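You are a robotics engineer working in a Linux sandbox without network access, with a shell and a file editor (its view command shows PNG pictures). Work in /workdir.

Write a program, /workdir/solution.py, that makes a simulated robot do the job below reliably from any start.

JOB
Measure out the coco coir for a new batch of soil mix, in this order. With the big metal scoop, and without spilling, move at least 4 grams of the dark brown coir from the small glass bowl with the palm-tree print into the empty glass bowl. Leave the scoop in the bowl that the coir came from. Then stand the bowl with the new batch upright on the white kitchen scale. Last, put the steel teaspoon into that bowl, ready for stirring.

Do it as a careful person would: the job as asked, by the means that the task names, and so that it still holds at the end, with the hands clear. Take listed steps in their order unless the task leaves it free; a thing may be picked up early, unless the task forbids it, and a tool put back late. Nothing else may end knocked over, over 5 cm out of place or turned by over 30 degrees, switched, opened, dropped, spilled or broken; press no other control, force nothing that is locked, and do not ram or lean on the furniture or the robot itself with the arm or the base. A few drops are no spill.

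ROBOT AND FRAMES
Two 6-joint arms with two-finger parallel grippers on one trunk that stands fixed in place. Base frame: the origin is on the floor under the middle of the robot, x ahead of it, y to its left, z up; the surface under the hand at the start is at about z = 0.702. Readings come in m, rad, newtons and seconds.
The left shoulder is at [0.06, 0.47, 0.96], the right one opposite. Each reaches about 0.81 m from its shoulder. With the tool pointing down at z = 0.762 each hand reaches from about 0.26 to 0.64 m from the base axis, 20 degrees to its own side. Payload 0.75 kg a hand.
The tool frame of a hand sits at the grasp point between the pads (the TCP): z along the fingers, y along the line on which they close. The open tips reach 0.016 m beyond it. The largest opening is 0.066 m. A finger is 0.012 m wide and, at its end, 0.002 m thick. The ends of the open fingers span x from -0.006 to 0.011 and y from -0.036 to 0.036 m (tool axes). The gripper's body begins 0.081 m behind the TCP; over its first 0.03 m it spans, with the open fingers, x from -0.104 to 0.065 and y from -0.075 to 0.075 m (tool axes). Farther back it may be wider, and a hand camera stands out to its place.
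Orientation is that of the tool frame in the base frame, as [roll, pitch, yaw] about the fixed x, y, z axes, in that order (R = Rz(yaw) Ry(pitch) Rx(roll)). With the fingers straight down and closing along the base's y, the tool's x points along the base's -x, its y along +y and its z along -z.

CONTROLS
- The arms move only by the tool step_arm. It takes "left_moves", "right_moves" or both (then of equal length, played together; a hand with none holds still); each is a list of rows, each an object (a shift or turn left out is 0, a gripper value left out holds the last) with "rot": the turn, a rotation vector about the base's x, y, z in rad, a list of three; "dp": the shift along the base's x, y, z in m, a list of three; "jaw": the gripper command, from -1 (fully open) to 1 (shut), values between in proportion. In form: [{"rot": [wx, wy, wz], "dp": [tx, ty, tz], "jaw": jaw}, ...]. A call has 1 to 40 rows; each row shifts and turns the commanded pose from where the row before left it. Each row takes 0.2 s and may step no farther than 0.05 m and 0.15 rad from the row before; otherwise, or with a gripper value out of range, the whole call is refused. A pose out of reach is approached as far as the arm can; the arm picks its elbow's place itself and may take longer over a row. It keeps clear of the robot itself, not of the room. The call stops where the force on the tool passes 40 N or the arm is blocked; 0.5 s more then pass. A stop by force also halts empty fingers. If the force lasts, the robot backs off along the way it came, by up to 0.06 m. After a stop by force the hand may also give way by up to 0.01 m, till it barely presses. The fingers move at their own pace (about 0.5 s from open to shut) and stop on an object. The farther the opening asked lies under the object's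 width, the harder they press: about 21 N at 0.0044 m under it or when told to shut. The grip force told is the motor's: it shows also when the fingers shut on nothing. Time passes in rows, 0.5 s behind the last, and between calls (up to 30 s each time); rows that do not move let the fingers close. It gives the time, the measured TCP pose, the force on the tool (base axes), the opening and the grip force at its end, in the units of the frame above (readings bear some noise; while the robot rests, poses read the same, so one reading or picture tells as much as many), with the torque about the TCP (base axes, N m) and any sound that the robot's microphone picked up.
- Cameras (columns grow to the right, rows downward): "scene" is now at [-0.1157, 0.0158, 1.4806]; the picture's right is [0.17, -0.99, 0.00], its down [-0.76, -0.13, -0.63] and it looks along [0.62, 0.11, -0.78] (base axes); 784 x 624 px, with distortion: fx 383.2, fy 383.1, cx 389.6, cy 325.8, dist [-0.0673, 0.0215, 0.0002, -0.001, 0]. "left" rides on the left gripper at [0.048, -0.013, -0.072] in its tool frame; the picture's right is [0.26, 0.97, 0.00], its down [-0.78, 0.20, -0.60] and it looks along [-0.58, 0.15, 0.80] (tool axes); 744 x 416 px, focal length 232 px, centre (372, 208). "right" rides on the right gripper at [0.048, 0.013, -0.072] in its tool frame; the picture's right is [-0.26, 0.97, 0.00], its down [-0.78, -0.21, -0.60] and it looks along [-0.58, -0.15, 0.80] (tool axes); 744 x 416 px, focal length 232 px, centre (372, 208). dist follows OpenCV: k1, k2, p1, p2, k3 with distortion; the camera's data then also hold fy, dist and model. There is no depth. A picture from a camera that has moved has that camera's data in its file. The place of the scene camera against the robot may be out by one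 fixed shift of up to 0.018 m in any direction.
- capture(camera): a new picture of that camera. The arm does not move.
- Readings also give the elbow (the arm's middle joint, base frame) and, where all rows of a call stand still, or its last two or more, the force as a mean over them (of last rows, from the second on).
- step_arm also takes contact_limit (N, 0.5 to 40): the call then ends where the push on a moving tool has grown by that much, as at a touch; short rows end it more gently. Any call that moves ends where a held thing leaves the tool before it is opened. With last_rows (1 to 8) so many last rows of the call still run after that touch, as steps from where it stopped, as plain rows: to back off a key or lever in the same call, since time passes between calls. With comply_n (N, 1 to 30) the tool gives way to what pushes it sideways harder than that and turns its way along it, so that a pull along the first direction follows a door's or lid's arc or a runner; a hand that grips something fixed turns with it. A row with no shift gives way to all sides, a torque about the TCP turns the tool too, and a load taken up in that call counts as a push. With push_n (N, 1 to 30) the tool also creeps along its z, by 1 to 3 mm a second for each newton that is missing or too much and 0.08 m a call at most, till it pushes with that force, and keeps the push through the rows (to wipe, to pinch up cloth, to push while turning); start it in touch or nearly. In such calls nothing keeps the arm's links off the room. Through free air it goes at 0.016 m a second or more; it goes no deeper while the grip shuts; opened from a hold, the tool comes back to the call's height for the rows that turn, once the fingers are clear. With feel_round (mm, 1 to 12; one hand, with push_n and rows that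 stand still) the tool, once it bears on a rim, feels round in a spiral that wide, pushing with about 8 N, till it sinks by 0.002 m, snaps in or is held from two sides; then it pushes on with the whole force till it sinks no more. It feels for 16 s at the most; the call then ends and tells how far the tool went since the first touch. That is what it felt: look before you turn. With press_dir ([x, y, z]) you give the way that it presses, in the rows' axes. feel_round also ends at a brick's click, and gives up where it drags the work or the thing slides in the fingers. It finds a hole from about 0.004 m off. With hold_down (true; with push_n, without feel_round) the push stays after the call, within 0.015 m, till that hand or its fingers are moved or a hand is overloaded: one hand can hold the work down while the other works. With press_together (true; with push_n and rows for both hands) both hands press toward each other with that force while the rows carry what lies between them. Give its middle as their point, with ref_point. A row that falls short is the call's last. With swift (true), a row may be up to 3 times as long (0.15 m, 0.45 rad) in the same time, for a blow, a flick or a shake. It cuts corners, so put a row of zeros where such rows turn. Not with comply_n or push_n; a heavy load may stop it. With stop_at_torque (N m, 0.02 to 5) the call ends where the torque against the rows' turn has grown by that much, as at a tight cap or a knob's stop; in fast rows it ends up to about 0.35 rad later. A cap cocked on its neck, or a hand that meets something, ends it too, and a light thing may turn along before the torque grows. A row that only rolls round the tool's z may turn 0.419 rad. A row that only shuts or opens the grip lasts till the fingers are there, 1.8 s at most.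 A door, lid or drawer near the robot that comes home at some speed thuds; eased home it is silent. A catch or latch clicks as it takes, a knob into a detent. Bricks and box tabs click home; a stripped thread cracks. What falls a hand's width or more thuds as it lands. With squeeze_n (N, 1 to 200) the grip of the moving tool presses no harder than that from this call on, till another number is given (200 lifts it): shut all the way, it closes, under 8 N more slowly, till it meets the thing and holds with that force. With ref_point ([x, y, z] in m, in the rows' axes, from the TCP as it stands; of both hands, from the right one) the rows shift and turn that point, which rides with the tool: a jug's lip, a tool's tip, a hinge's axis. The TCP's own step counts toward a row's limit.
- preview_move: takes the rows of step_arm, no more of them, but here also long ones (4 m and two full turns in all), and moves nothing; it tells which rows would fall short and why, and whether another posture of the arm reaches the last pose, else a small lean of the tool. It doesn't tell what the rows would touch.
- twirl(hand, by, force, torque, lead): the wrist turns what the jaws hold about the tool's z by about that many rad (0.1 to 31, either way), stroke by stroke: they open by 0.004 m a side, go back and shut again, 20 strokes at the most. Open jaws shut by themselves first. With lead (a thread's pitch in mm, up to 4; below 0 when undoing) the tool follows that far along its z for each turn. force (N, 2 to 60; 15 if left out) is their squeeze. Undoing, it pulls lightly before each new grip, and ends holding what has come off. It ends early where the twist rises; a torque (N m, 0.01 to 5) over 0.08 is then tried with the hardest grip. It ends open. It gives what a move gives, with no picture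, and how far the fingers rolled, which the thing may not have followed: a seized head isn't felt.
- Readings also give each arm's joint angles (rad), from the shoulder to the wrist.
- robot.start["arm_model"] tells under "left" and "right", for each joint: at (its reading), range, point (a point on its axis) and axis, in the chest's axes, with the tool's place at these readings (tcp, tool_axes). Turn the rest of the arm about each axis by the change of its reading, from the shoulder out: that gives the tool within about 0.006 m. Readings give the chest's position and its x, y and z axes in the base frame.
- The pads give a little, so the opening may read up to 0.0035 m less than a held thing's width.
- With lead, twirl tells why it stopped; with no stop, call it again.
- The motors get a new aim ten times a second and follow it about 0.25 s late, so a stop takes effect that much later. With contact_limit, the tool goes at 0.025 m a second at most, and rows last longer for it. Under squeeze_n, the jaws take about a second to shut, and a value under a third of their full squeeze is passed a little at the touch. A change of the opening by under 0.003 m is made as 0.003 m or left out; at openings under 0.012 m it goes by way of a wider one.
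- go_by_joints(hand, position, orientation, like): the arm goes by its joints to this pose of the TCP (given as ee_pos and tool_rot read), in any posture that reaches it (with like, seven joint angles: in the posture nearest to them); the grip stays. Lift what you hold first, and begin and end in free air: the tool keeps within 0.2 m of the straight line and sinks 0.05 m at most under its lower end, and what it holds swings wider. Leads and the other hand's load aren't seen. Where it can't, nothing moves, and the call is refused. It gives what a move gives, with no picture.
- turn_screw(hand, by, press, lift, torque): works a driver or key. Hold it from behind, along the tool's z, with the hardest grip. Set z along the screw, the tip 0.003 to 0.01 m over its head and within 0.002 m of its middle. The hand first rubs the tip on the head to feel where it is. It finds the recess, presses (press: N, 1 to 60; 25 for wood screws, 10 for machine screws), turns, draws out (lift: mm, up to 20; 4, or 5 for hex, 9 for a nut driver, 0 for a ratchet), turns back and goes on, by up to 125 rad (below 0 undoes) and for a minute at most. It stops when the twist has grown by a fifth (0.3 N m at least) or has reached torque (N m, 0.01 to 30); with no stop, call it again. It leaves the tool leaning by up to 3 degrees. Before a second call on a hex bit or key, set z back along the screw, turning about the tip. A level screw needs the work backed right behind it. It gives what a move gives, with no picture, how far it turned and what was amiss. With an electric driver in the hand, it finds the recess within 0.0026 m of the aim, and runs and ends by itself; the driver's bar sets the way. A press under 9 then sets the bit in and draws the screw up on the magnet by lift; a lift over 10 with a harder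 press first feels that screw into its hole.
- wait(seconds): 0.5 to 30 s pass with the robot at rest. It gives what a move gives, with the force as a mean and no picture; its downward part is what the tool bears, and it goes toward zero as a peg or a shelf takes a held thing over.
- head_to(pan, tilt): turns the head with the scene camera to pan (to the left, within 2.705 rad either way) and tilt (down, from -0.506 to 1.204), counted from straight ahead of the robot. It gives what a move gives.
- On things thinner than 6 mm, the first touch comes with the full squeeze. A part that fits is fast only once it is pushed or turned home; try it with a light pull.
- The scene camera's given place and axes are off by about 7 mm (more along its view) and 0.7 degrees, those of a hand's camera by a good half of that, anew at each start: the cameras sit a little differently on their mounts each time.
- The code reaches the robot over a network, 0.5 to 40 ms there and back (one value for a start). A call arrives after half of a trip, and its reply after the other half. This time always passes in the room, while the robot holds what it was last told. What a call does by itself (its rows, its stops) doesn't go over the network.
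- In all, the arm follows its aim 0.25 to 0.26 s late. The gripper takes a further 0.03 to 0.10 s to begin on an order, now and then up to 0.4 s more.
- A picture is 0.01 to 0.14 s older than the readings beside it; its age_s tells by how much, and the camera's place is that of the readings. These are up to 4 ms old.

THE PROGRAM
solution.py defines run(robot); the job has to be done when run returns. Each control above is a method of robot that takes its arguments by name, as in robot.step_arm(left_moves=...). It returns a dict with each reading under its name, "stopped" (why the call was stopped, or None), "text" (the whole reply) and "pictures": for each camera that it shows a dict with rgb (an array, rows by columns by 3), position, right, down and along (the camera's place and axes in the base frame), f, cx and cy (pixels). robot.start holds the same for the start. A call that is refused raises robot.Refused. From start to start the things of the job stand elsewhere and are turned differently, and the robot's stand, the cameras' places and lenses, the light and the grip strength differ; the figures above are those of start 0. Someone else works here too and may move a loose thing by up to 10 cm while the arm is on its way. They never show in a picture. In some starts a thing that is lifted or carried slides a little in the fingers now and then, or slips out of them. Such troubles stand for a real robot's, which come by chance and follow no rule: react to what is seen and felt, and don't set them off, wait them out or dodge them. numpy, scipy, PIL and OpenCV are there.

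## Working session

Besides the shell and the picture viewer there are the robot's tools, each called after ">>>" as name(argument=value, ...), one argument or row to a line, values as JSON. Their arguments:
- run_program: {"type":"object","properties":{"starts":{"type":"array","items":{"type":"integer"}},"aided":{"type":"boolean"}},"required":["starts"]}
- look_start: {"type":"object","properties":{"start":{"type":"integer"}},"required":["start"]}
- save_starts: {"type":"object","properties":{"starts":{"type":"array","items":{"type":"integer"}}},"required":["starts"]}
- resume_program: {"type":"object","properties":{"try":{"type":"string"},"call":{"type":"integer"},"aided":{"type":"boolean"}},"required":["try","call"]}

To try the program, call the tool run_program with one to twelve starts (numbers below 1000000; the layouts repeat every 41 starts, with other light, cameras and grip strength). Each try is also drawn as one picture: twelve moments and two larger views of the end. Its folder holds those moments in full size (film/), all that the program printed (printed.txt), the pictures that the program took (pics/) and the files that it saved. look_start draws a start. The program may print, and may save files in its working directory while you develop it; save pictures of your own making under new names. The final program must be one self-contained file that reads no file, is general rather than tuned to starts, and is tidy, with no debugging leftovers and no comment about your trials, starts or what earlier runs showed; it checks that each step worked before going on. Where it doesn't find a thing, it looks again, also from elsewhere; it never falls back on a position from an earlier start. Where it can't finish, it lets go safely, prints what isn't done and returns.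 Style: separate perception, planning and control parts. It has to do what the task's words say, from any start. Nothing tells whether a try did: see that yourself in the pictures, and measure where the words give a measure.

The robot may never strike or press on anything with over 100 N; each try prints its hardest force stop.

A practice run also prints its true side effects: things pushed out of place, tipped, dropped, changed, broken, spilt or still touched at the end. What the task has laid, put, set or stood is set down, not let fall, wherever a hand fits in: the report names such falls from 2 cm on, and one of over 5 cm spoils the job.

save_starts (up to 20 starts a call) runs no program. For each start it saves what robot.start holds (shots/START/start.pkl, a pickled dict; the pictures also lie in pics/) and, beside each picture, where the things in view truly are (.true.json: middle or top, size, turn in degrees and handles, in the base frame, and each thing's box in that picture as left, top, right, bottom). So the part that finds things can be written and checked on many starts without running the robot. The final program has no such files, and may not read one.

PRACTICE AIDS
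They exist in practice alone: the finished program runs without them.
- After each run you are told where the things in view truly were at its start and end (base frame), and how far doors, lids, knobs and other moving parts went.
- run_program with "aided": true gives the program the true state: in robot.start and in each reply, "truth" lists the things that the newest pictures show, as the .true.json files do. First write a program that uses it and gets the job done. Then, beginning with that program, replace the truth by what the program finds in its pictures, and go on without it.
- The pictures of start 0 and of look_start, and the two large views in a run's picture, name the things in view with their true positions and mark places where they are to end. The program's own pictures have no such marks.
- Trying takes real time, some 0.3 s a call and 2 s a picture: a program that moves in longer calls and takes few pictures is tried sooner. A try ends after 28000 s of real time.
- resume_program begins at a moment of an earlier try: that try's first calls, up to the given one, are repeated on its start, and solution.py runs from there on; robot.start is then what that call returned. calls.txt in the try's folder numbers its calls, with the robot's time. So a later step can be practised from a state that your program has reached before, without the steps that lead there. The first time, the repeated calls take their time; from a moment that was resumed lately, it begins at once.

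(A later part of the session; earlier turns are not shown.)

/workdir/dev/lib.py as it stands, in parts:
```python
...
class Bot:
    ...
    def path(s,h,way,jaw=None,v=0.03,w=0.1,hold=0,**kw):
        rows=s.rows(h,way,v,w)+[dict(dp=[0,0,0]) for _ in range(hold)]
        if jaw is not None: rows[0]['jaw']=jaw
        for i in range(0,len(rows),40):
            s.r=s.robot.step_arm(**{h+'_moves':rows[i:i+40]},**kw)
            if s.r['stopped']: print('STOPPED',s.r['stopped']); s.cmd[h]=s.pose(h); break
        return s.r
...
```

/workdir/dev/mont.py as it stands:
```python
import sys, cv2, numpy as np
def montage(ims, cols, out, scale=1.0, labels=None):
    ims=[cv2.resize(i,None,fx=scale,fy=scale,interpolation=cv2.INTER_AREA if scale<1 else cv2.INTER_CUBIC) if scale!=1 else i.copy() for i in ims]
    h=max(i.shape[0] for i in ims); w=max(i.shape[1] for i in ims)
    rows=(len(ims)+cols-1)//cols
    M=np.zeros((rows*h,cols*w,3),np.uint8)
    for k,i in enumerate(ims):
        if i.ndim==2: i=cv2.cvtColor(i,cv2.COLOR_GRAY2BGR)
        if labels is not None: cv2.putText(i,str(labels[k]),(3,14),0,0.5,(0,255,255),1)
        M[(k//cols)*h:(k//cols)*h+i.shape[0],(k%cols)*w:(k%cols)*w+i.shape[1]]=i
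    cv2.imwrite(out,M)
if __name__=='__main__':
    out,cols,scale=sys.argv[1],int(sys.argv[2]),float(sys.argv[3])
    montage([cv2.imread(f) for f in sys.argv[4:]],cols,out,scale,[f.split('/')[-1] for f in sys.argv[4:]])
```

View /workdir/view/a.png

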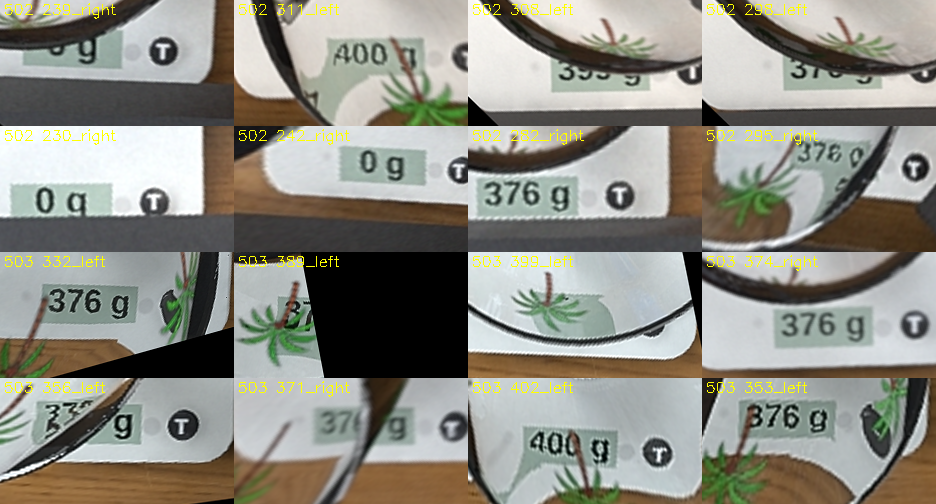

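>>> run_program(
  starts=[518,519,520,521,523,525,528,529,530,531,532,476],
)

```text
start 518: the program ran to its end; ended at 854 s after 433 calls; force stops 0; side effects: none; picture: runs/065_start518/film.png
truly, at the start (base frame, m): flour scoop middle [0.239, -0.275, 0.723], turned -94.0 degrees; small palm-print bowl middle [0.469, -0.243, 0.738], turned -99.0 degrees; medium palm-print bowl middle [0.42, -0.05, 0.742], turned -90.0 degrees; kitchen scale pan top [0.388, 0.14, 0.72], turned -90.0 degrees; teaspoon middle [0.568, -0.024, 0.709], turned -118.0 degrees; small nursery pot middle [0.545, -0.42, 0.744], turned -90.0 degrees; kitchen scale tare button middle [0.284, 0.085, 0.721], slid to -0.0 (shut 0.0, open 0.002); kitchen scale middle [0.37, 0.14, 0.711], turned -90.0 degrees; potted climbing plant middle [0.74, -0.37, 0.815], turned -90.0 degrees; small flamingo bowl middle [0.66, 0.195, 0.738], turned -35.0 degrees
truly, at the end (base frame, m): flour scoop middle [0.457, -0.29, 0.788], turned -103.0 degrees; small palm-print bowl middle [0.469, -0.242, 0.738], turned -99.0 degrees; medium palm-print bowl middle [0.384, 0.142, 0.76], turned -97.0 degrees; kitchen scale pan top [0.388, 0.14, 0.72], turned -90.0 degrees; teaspoon middle [0.367, 0.137, 0.761], turned -21.0 degrees; small nursery pot middle [0.545, -0.42, 0.744], turned -90.0 degrees; wooden spoon middle [0.3, -0.7, 0.71], turned -90.0 degrees
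truly, parts that move: kitchen scale tare button slides from 0 (shut) to 2 (open) mm: -0 at the start, -0 to -0 on the way, -0 at the end
Setback: the right arm stopped: stopped in row 12 (right hand): the held thing left the tool; the commanded pose is now the measured one.
Setback: the teaspoon isn't where it was.

start 519: the program ran to its end; ended at 654 s after 313 calls; force stops 0; side effects: none; picture: runs/065_start519/film.png
truly, at the start (base frame, m): flour scoop middle [0.318, -0.253, 0.723], turned -114.0 degrees; small palm-print bowl middle [0.51, -0.12, 0.738], turned -90.0 degrees; medium palm-print bowl middle [0.42, 0.05, 0.742], turned -90.0 degrees; kitchen scale pan top [0.388, 0.24, 0.72], turned -90.0 degrees; teaspoon middle [0.582, 0.085, 0.709], turned 144.0 degrees; kitchen scale tare button middle [0.284, 0.185, 0.721], slid to -0.0 (shut 0.0, open 0.002); kitchen scale middle [0.37, 0.24, 0.711], turned -90.0 degrees
truly, at the end (base frame, m): flour scoop middle [0.465, -0.095, 0.79], turned 150.0 degrees; small palm-print bowl middle [0.51, -0.12, 0.738], turned -90.0 degrees; medium palm-print bowl middle [0.386, 0.237, 0.76], turned -94.0 degrees; kitchen scale pan top [0.388, 0.24, 0.72], turned -90.0 degrees; teaspoon middle [0.375, 0.241, 0.76], turned -34.0 degrees; wooden spoon middle [0.3, -0.6, 0.71], turned -90.0 degrees; plain glass tumbler middle [0.565, 0.425, 0.745], turned -20.0 degrees; measuring jug middle [0.55, -0.75, 0.774], turned -70.0 degrees; small nursery pot middle [0.545, -0.32, 0.744], turned -90.0 degrees; kitchen scale middle [0.37, 0.24, 0.711], turned -90.0 degrees
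truly, parts that move: kitchen scale tare button slides from 0 (shut) to 2 (open) mm: -0 at the start, -0 to -0 on the way, -0 at the end

start 520: the program ran to its end; ended at 793 s after 393 calls; force stops 0; side effects: none; picture: runs/065_start520/film.png
truly, at the start (base frame, m): flour scoop middle [0.25, -0.258, 0.723], turned 162.0 degrees; small palm-print bowl middle [0.46, -0.17, 0.738], turned -90.0 degrees; medium palm-print bowl middle [0.37, 0.0, 0.742], turned -90.0 degrees; kitchen scale pan top [0.338, 0.19, 0.72], turned -90.0 degrees; teaspoon middle [0.582, 0.063, 0.709], turned -159.0 degrees; kitchen scale tare button middle [0.234, 0.135, 0.721], slid to -0.0 (shut 0.0, open 0.002); kitchen scale middle [0.32, 0.19, 0.711], turned -90.0 degrees; small nursery pot middle [0.495, -0.37, 0.744], turned -90.0 degrees; potted climbing plant middle [0.69, -0.32, 0.815], turned -90.0 degrees
truly, at the end (base frame, m): flour scoop middle [0.415, -0.143, 0.791], turned 151.0 degrees; small palm-print bowl middle [0.46, -0.17, 0.738], turned -90.0 degrees; medium palm-print bowl middle [0.337, 0.188, 0.76], turned -93.0 degrees; kitchen scale pan top [0.338, 0.19, 0.72], turned -90.0 degrees; teaspoon middle [0.325, 0.189, 0.759], turned -3.0 degrees; small nursery pot middle [0.495, -0.37, 0.744], turned -90.0 degrees; wooden spoon middle [0.25, -0.65, 0.71], turned -90.0 degrees; plain glass tumbler middle [0.515, 0.375, 0.745], turned -20.0 degrees; measuring jug middle [0.5, -0.8, 0.774], turned -70.0 degrees
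truly, parts that move: kitchen scale tare button slides from 0 (shut) to 2 (open) mm: -0 at the start, -0 to -0 on the way, -0 at the end

start 521: the program ran to its end; ended at 1210 s after 579 calls; force stops 0; side effects: none; picture: runs/065_start521/film.png
truly, at the start (base frame, m): flour scoop middle [0.264, -0.185, 0.723], turned 99.0 degrees; small palm-print bowl middle [0.51, -0.17, 0.738], turned -90.0 degrees; medium palm-print bowl middle [0.42, 0.0, 0.742], turned -90.0 degrees; kitchen scale pan top [0.388, 0.19, 0.72], turned -90.0 degrees; teaspoon middle [0.58, -0.019, 0.709], turned -124.0 degrees; kitchen scale middle [0.37, 0.19, 0.711], turned -90.0 degrees; kitchen scale tare button middle [0.284, 0.135, 0.721], slid to -0.0 (shut 0.0, open 0.002); plain glass tumbler middle [0.565, 0.375, 0.745], turned -20.0 degrees; small flamingo bowl middle [0.66, 0.245, 0.738], turned -35.0 degrees; palm-print tumbler middle [0.69, 0.385, 0.745], turned 0.0 degrees; small nursery pot middle [0.545, -0.37, 0.744], turned -90.0 degrees
truly, at the end (base frame, m): flour scoop middle [0.46, -0.159, 0.789], turned 167.0 degrees; small palm-print bowl middle [0.51, -0.17, 0.738], turned -90.0 degrees; medium palm-print bowl middle [0.387, 0.19, 0.76], turned -95.0 degrees; kitchen scale pan top [0.388, 0.19, 0.72], turned -90.0 degrees; teaspoon middle [0.392, 0.201, 0.76], turned -91.0 degrees; wooden spoon middle [0.3, -0.65, 0.71], turned -90.0 degrees; small nursery pot middle [0.545, -0.37, 0.744], turned -90.0 degrees; plain glass tumbler middle [0.565, 0.375, 0.745], turned -20.0 degrees
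truly, parts that move: kitchen scale tare button slides from 0 (shut) to 2 (open) mm: -0 at the start, -0 to -0 on the way, -0 at the end; left table drawer slides from 0 (shut) to 300 (open) mm: 0 at the start, 0 to 0 on the way, 0 at the end
Setback: the right arm can't follow its way.
Setback: the teaspoon isn't in the fingers.

start 523: the program ran to its end; ended at 655 s after 335 calls; force stops 0; side effects: none; picture: runs/065_start523/film.png
truly, at the start (base frame, m): flour scoop middle [0.299, -0.223, 0.723], turned -148.0 degrees; small palm-print bowl middle [0.51, -0.12, 0.738], turned -90.0 degrees; medium palm-print bowl middle [0.42, 0.05, 0.742], turned -90.0 degrees; kitchen scale pan top [0.388, 0.24, 0.72], turned -90.0 degrees; teaspoon middle [0.518, 0.231, 0.709], turned -97.0 degrees; kitchen scale middle [0.37, 0.24, 0.711], turned -90.0 degrees; kitchen scale tare button middle [0.284, 0.185, 0.721], slid to -0.0 (shut 0.0, open 0.002); plain glass tumbler middle [0.565, 0.425, 0.745], turned -20.0 degrees; small flamingo bowl middle [0.66, 0.295, 0.738], turned -35.0 degrees; small nursery pot middle [0.545, -0.32, 0.744], turned -90.0 degrees; palm-print tumbler middle [0.69, 0.435, 0.745], turned 0.0 degrees
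truly, at the end (base frame, m): flour scoop middle [0.464, -0.098, 0.789], turned 154.0 degrees; small palm-print bowl middle [0.51, -0.12, 0.738], turned -90.0 degrees; medium palm-print bowl middle [0.387, 0.239, 0.76], turned -93.0 degrees; kitchen scale pan top [0.388, 0.24, 0.72], turned -90.0 degrees; teaspoon middle [0.394, 0.252, 0.759], turned -110.0 degrees; wooden spoon middle [0.3, -0.6, 0.71], turned -90.0 degrees; plain glass tumbler middle [0.565, 0.425, 0.745], turned -20.0 degrees; small nursery pot middle [0.545, -0.32, 0.744], turned -90.0 degrees; measuring jug middle [0.55, -0.75, 0.774], turned -70.0 degrees
truly, parts that move: kitchen scale tare button slides from 0 (shut) to 2 (open) mm: -0 at the start, -0 to -0 on the way, -0 at the end; right table drawer slides from 0 (shut) to 300 (open) mm: 0 at the start, 0 to 0 on the way, 0 at the end
Setback: the teaspoon isn't in the fingers.

start 525: the program ran to its end; ended at 775 s after 387 calls; force stops 0; side effects: none; picture: runs/065_start525/film.png
truly, at the start (base frame, m): flour scoop middle [0.252, -0.184, 0.723], turned -147.0 degrees; small palm-print bowl middle [0.46, -0.12, 0.738], turned -90.0 degrees; medium palm-print bowl middle [0.37, 0.05, 0.742], turned -90.0 degrees; kitchen scale pan top [0.338, 0.24, 0.72], turned -90.0 degrees; teaspoon middle [0.48, 0.15, 0.709], turned -90.0 degrees; kitchen scale tare button middle [0.234, 0.185, 0.721], slid to -0.0 (shut 0.0, open 0.002); kitchen scale middle [0.32, 0.24, 0.711], turned -90.0 degrees
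truly, at the end (base frame, m): flour scoop middle [0.416, -0.092, 0.79], turned 150.0 degrees; small palm-print bowl middle [0.46, -0.12, 0.738], turned -90.0 degrees; medium palm-print bowl middle [0.334, 0.235, 0.76], turned -85.0 degrees; kitchen scale pan top [0.338, 0.24, 0.72], turned -90.0 degrees; teaspoon middle [0.324, 0.225, 0.758], turned 50.0 degrees; wooden spoon middle [0.25, -0.6, 0.71], turned -90.0 degrees; plain glass tumbler middle [0.515, 0.425, 0.745], turned -20.0 degrees; measuring jug middle [0.5, -0.75, 0.774], turned -70.0 degrees; small nursery pot middle [0.495, -0.32, 0.744], turned -90.0 degrees; kitchen scale middle [0.32, 0.24, 0.711], turned -90.0 degrees
truly, parts that move: kitchen scale tare button slides from 0 (shut) to 2 (open) mm: -0 at the start, -0 to -0 on the way, -0 at the end
Setback: the scoop isn't where it was.

start 528: the program ran to its end; ended at 820 s after 395 calls; force stops 0; side effects: none; picture: runs/065_start528/film.png
truly, at the start (base frame, m): flour scoop middle [0.294, -0.259, 0.723], turned -171.0 degrees; small palm-print bowl middle [0.51, -0.12, 0.738], turned -90.0 degrees; medium palm-print bowl middle [0.42, 0.05, 0.742], turned -90.0 degrees; kitchen scale pan top [0.388, 0.24, 0.72], turned -90.0 degrees; teaspoon middle [0.53, 0.15, 0.709], turned -90.0 degrees; kitchen scale tare button middle [0.284, 0.185, 0.721], slid to -0.0 (shut 0.0, open 0.002); kitchen scale middle [0.37, 0.24, 0.711], turned -90.0 degrees; small nursery pot middle [0.545, -0.32, 0.744], turned -90.0 degrees
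truly, at the end (base frame, m): flour scoop middle [0.468, -0.092, 0.787], turned 150.0 degrees; small palm-print bowl middle [0.51, -0.12, 0.738], turned -90.0 degrees; medium palm-print bowl middle [0.386, 0.238, 0.76], turned -92.0 degrees; kitchen scale pan top [0.388, 0.24, 0.72], turned -90.0 degrees; teaspoon middle [0.377, 0.242, 0.759], turned -26.0 degrees; wooden spoon middle [0.3, -0.6, 0.71], turned -90.0 degrees; plain glass tumbler middle [0.565, 0.425, 0.745], turned -20.0 degrees; measuring jug middle [0.55, -0.75, 0.774], turned -70.0 degrees; small nursery pot middle [0.545, -0.32, 0.744], turned -90.0 degrees; kitchen scale middle [0.37, 0.24, 0.711], turned -90.0 degrees
truly, parts that move: kitchen scale tare button slides from 0 (shut) to 2 (open) mm: -0 at the start, -0 to -0 on the way, -0 at the end
Setback: the teaspoon isn't where it was.

start 529: the program ran to its end; ended at 617 s after 307 calls; force stops 0; side effects: none; picture: runs/065_start529/film.png
truly, at the start (base frame, m): flour scoop middle [0.243, -0.264, 0.723], turned -54.0 degrees; small palm-print bowl middle [0.447, -0.135, 0.738], turned 1.0 degrees; medium palm-print bowl middle [0.37, 0.05, 0.742], turned -90.0 degrees; kitchen scale pan top [0.338, 0.24, 0.72], turned -90.0 degrees; teaspoon middle [0.54, 0.049, 0.709], turned -59.0 degrees; kitchen scale middle [0.32, 0.24, 0.711], turned -90.0 degrees; kitchen scale tare button middle [0.234, 0.185, 0.721], slid to -0.0 (shut 0.0, open 0.002); small nursery pot middle [0.495, -0.32, 0.744], turned -90.0 degrees; small flamingo bowl middle [0.61, 0.295, 0.738], turned -35.0 degrees; potted climbing plant middle [0.69, -0.27, 0.815], turned -90.0 degrees; plain glass tumbler middle [0.515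, 0.425, 0.745], turned -20.0 degrees
truly, at the end (base frame, m): flour scoop middle [0.413, -0.095, 0.788], turned 135.0 degrees; small palm-print bowl middle [0.447, -0.135, 0.738], turned 1.0 degrees; medium palm-print bowl middle [0.337, 0.238, 0.76], turned -88.0 degrees; kitchen scale pan top [0.338, 0.24, 0.72], turned -90.0 degrees; teaspoon middle [0.329, 0.245, 0.759], turned -43.0 degrees; wooden spoon middle [0.25, -0.6, 0.71], turned -90.0 degrees; plain glass tumbler middle [0.515, 0.425, 0.745], turned -20.0 degrees; small nursery pot middle [0.495, -0.32, 0.744], turned -90.0 degrees; measuring jug middle [0.5, -0.75, 0.774], turned -70.0 degrees; kitchen scale middle [0.32, 0.24, 0.711], turned -90.0 degrees
truly, parts that move: kitchen scale tare button slides from 0 (shut) to 2 (open) mm: -0 at the start, -0 to -0 on the way, -0 at the end
Setback: the scoop isn't where it was.

start 530: the program ran to its end; ended at 931 s after 465 calls; force stops 0; side effects: none; picture: runs/065_start530/film.png
truly, at the start (base frame, m): flour scoop middle [0.28, -0.258, 0.723], turned 123.0 degrees; small palm-print bowl middle [0.46, -0.17, 0.738], turned -90.0 degrees; medium palm-print bowl middle [0.37, 0.0, 0.742], turned -90.0 degrees; kitchen scale pan top [0.338, 0.19, 0.72], turned -90.0 degrees; teaspoon middle [0.597, 0.036, 0.709], turned 104.0 degrees; kitchen scale tare button middle [0.234, 0.135, 0.721], slid to -0.0 (shut 0.0, open 0.002); kitchen scale middle [0.32, 0.19, 0.711], turned -90.0 degrees; small nursery pot middle [0.495, -0.37, 0.744], turned -90.0 degrees; small flamingo bowl middle [0.61, 0.245, 0.738], turned -35.0 degrees
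truly, at the end (base frame, m): flour scoop middle [0.435, -0.211, 0.789], turned -119.0 degrees; small palm-print bowl middle [0.461, -0.168, 0.738], turned -90.0 degrees; medium palm-print bowl middle [0.338, 0.19, 0.76], turned -87.0 degrees; kitchen scale pan top [0.338, 0.19, 0.72], turned -90.0 degrees; teaspoon middle [0.341, 0.205, 0.76], turned -77.0 degrees; small nursery pot middle [0.495, -0.37, 0.744], turned -90.0 degrees; wooden spoon middle [0.25, -0.65, 0.71], turned -90.0 degrees; plain glass tumbler middle [0.515, 0.375, 0.745], turned -20.0 degrees; measuring jug middle [0.5, -0.8, 0.774], turned -70.0 degrees
truly, parts that move: kitchen scale tare button slides from 0 (shut) to 2 (open) mm: -0 at the start, -0 to -0 on the way, -0 at the end

start 531: the program ran to its end; ended at 603 s after 304 calls; force stops 0; side effects: none; picture: runs/065_start531/film.png
truly, at the start (base frame, m): flour scoop middle [0.261, -0.193, 0.723], turned -180.0 degrees; small palm-print bowl middle [0.46, -0.17, 0.738], turned -90.0 degrees; medium palm-print bowl middle [0.37, 0.0, 0.742], turned -90.0 degrees; kitchen scale pan top [0.338, 0.19, 0.72], turned -90.0 degrees; teaspoon middle [0.568, 0.065, 0.709], turned -133.0 degrees; small nursery pot middle [0.495, -0.37, 0.744], turned -90.0 degrees; kitchen scale tare button middle [0.234, 0.135, 0.721], slid to -0.0 (shut 0.0, open 0.002); kitchen scale middle [0.32, 0.19, 0.711], turned -90.0 degrees; potted climbing plant middle [0.69, -0.32, 0.815], turned -90.0 degrees
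truly, at the end (base frame, m): flour scoop middle [0.447, -0.213, 0.787], turned -104.0 degrees; small palm-print bowl middle [0.461, -0.167, 0.738], turned -90.0 degrees; medium palm-print bowl middle [0.337, 0.191, 0.76], turned -93.0 degrees; kitchen scale pan top [0.338, 0.19, 0.72], turned -90.0 degrees; teaspoon middle [0.324, 0.195, 0.76], turned -33.0 degrees; small nursery pot middle [0.495, -0.37, 0.744], turned -90.0 degrees; wooden spoon middle [0.25, -0.65, 0.71], turned -90.0 degrees; plain glass tumbler middle [0.515, 0.375, 0.745], turned -20.0 degrees; measuring jug middle [0.5, -0.8, 0.774], turned -70.0 degrees
truly, parts that move: kitchen scale tare button slides from 0 (shut) to 2 (open) mm: -0 at the start, -0 to -0 on the way, -0 at the end

start 532: the program ran to its end; ended at 776 s after 394 calls; force stops 0; side effects: none; picture: runs/065_start532/film.png
truly, at the start (base frame, m): flour scoop middle [0.232, -0.257, 0.723], turned -122.0 degrees; small palm-print bowl middle [0.41, -0.17, 0.738], turned -90.0 degrees; medium palm-print bowl middle [0.32, 0.0, 0.742], turned -90.0 degrees; kitchen scale pan top [0.288, 0.19, 0.72], turned -90.0 degrees; teaspoon middle [0.54, 0.096, 0.709], turned 178.0 degrees; small nursery pot middle [0.445, -0.37, 0.744], turned -90.0 degrees; potted climbing plant middle [0.64, -0.32, 0.815], turned -90.0 degrees; kitchen scale tare button middle [0.184, 0.135, 0.721], slid to -0.0 (shut 0.0, open 0.002); kitchen scale middle [0.27, 0.19, 0.711], turned -90.0 degrees
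truly, at the end (base frame, m): flour scoop middle [0.395, -0.218, 0.789], turned -104.0 degrees; small palm-print bowl middle [0.41, -0.17, 0.738], turned -90.0 degrees; medium palm-print bowl middle [0.259, 0.189, 0.76], turned -85.0 degrees; kitchen scale pan top [0.288, 0.19, 0.72], turned -90.0 degrees; teaspoon middle [0.258, 0.206, 0.76], turned -54.0 degrees; small nursery pot middle [0.445, -0.37, 0.744], turned -90.0 degrees; plain glass tumbler middle [0.465, 0.375, 0.745], turned -20.0 degrees; wooden spoon middle [0.2, -0.65, 0.71], turned -90.0 degrees; measuring jug middle [0.45, -0.8, 0.774], turned -70.0 degrees; palm-print tumbler middle [0.59, 0.385, 0.745], turned 0.0 degrees
truly, parts that move: kitchen scale tare button slides from 0 (shut) to 2 (open) mm: -0 at the start, -0 to -0 on the way, -0 at the end

start 476: the program ran to its end; ended at 925 s after 455 calls; force stops 0; side effects: none; picture: runs/065_start476/film.png
truly, at the start (base frame, m): flour scoop middle [0.305, -0.331, 0.723], turned -79.0 degrees; small palm-print bowl middle [0.46, -0.17, 0.738], turned -90.0 degrees; medium palm-print bowl middle [0.37, 0.0, 0.742], turned -90.0 degrees; kitchen scale pan top [0.338, 0.19, 0.72], turned -90.0 degrees; teaspoon middle [0.537, -0.013, 0.709], turned 134.0 degrees; kitchen scale tare button middle [0.234, 0.135, 0.721], slid to -0.0 (shut 0.0, open 0.002); kitchen scale middle [0.32, 0.19, 0.711], turned -90.0 degrees; small nursery pot middle [0.495, -0.37, 0.744], turned -90.0 degrees
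truly, at the end (base frame, m): flour scoop middle [0.449, -0.219, 0.789], turned -103.0 degrees; small palm-print bowl middle [0.46, -0.17, 0.738], turned -90.0 degrees; medium palm-print bowl middle [0.339, 0.19, 0.76], turned -93.0 degrees; kitchen scale pan top [0.338, 0.19, 0.72], turned -90.0 degrees; teaspoon middle [0.326, 0.188, 0.759], turned 17.0 degrees; small nursery pot middle [0.495, -0.37, 0.744], turned -90.0 degrees; wooden spoon middle [0.25, -0.65, 0.71], turned -90.0 degrees; plain glass tumbler middle [0.515, 0.375, 0.745], turned -20.0 degrees; measuring jug middle [0.5, -0.8, 0.774], turned -70.0 degrees
truly, parts that move: kitchen scale tare button slides from 0 (shut) to 2 (open) mm: -0 at the start, -0 to -0 on the way, -0 at the end
Setback: the teaspoon isn't where it was.
```

```bash
cd /workdir && export OMP_NUM_THREADS=1 OPENBLAS_NUM_THREADS=1 && N=20 python3 dev/disp3.py 065 518:0.388,0.14 519:0.388,0.24 520:0.338,0.19 521:0.388,0.19 523:0.388,0.24 525:0.338,0.24 528:0.388,0.24 529:0.338,0.24 530:0.338,0.19 531:0.338,0.19 532:0.288,0.19 476:0.338,0.19; ls runs/065_start532/pics/*.png | sed 's/.*\///' | tail -42 | tr '\n' ' '
```

```text
284_right.png 285_scene.png 294_right.png 297_right.png 298_scene.png 301_right.png 304_right.png 305_scene.png 310_left.png 311_scene.png 320_right.png 324_right.png 329_left.png 330_scene.png 334_right.png 337_right.png 340_left.png 341_scene.png 350_left.png 353_left.png 354_scene.png 357_left.png 360_left.png 361_scene.png 365_left.png 366_scene.png 379_left.png 382_left.png 383_scene.png 387_left.png 388_scene.png 396_right.png 399_right.png 402_left.png 403_scene.png 407_right.png 410_right.png 413_left.png 414_scene.png 423_left.png 426_left.png 427_scene.png 
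```

View /workdir/view/a.png

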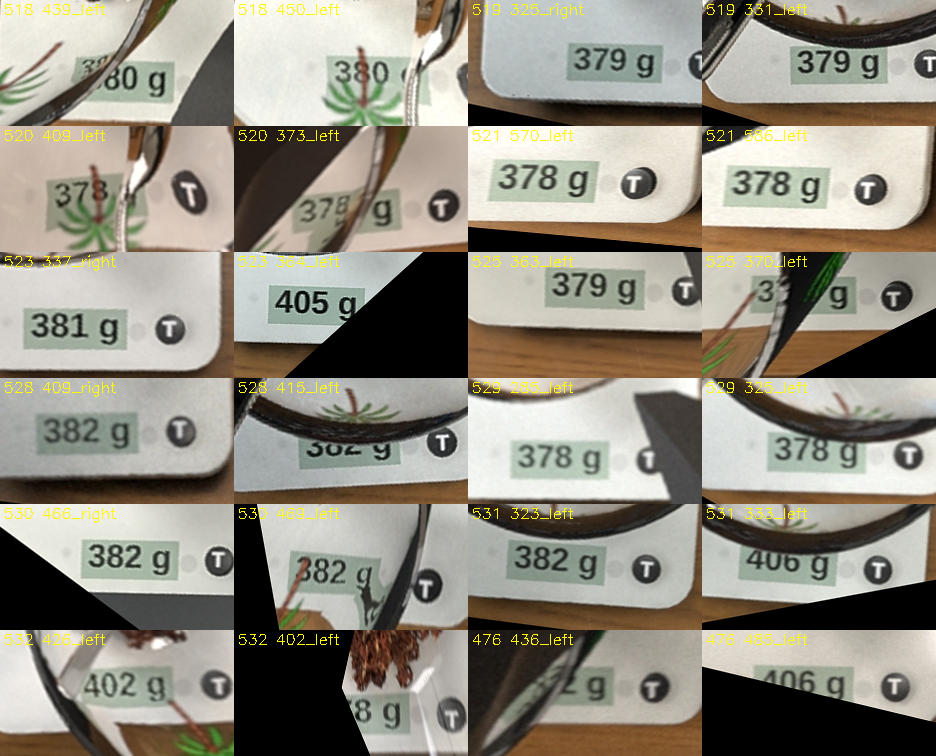

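View /workdir/runs/065_start532/film.png

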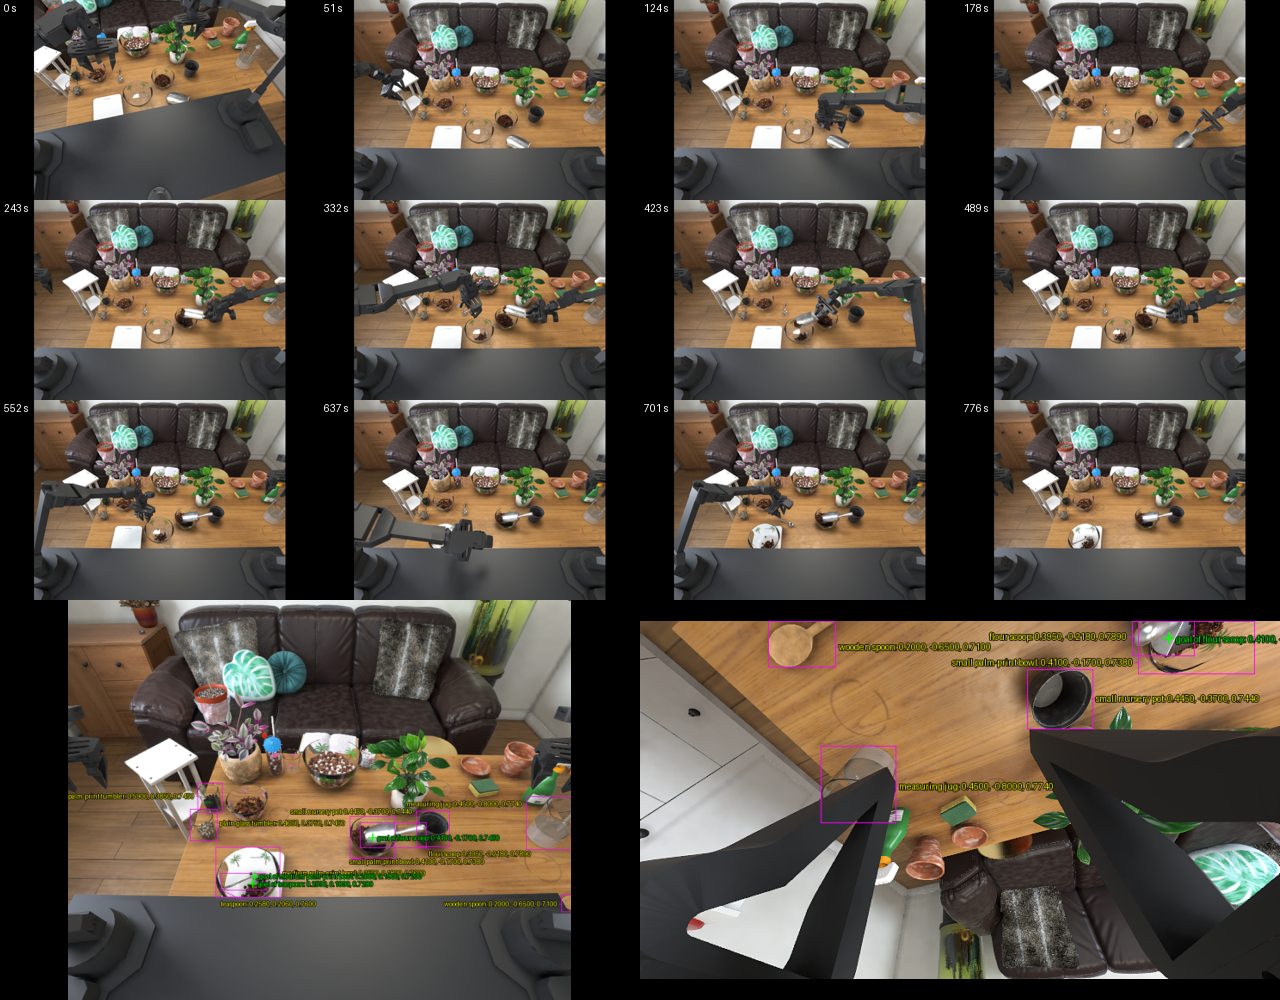

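```bash
cd /workdir && python3 - <<'EOF'
import sys,cv2,numpy as np; sys.path.insert(0,'dev')
from mont import montage
n=['305','330','341','354','361','383','414','427']
ims=[cv2.resize(cv2.imread(f'runs/065_start532/pics/{k}_scene.png')[340:480,200:360],None,fx=2,fy=2,interpolation=cv2.INTER_CUBIC) for k in n]
m=['320_right','324_right','334_right','337_right','350_left','353_left','423_left','426_left']
ims+=[cv2.resize(cv2.imread(f'runs/065_start532/pics/{k}.png')[:,130:610],(320,280),interpolation=cv2.INTER_AREA) for k in m]
montage(ims,4,'view/a.png',1,n+m)
EOF
grep -n "class Scale" -A42 src/15_shapes.py
```

```text
184:class Scale:
185-    """The kitchen scale; its frame lies under its middle, x from the display to the pan."""
186-
187-    name = "scale"
188-    HALF, CORNER = np.array([0.11, 0.085]), 0.016
189-    MIDDLE = np.array([0.0, 0.0, 0.018])
190-    PAN = np.array([0.018, 0.0, 0.018])
191-    FACE = np.column_stack(combinations(np.linspace(-0.1, 0.1, 6), np.linspace(-0.075, 0.075, 5), [0.018]))
192-    REACH, CUE, EDGES = 0.145, "grey", {"grey": 1.0}
193-
194-    def __init__(self):
195-        turn = np.radians(np.r_[0:91:30, 90:181:30, 180:271:30, 270:361:30])
196-        middles = np.repeat([[1, 1], [-1, 1], [-1, -1], [1, -1]], 4, 0) * (self.HALF - self.CORNER)
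197-        corners = np.c_[middles, np.full(16, 0.017)] + self.CORNER * heading(turn)
198-        self.edge = contour(np.r_[corners, corners[:1]], 100)
199-        self.hull = np.r_[corners, corners * [1, 1, 0]]
200-
201-    def outline(self, eye):
202-        """The upper edge; the lower one where the side faces the eye."""
203-        points, tangents, inward = self.edge
204-        return points - 0.013 * np.outer(((eye - points) * inward).sum(1) < 0, UP), tangents, inward
205-
206-    def beside(self, points):
207-        """How far the points lie outside its edge, as seen from above."""
208-        return box_distance(points[..., :2], self.CORNER - self.HALF, self.HALF - self.CORNER) - self.CORNER
209-
210-    def covers(self, point):
211-        return self.beside(point) < 0
212-
213-    def distance(self, points):
214-        return box_distance(np.stack([self.beside(points), points[..., 2]], -1), [-1, -1], [0, self.PAN[2]])
215-
216-
217-class Hand:
218-    """The gripper, in the tool's frame."""
219-
220-    # Along a finger: z, its radius there, and x of the two balls that cover it.
221-    FINGER = np.array([[12, 3, -3, 8], [3, 4.5, -2, 8], [-10, 6.5, -2, 10], [-25, 10, -2, 13],
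222-                       [-45, 14, -3, 22], [-65, 18, -3, 22]]) / 1000
223-    BODY = np.r_[block([-0.04, -0.08, -0.14], [0.045, 0.08, -0.078], 0.022),
224-                 block([-0.11, -0.027, -0.13], [-0.03, 0.027, -0.076], 0.018),
225-                 balls([[0.045, 0, -0.088]], 0.026), balls([[0, 0, -0.16], [0, 0, -0.2]], 0.045)]
226-    BULK = np.array([[0, 0, -0.03, 0.05], [0, 0.04, -0.1, 0.06], [0, -0.04, -0.1, 0.06],
```

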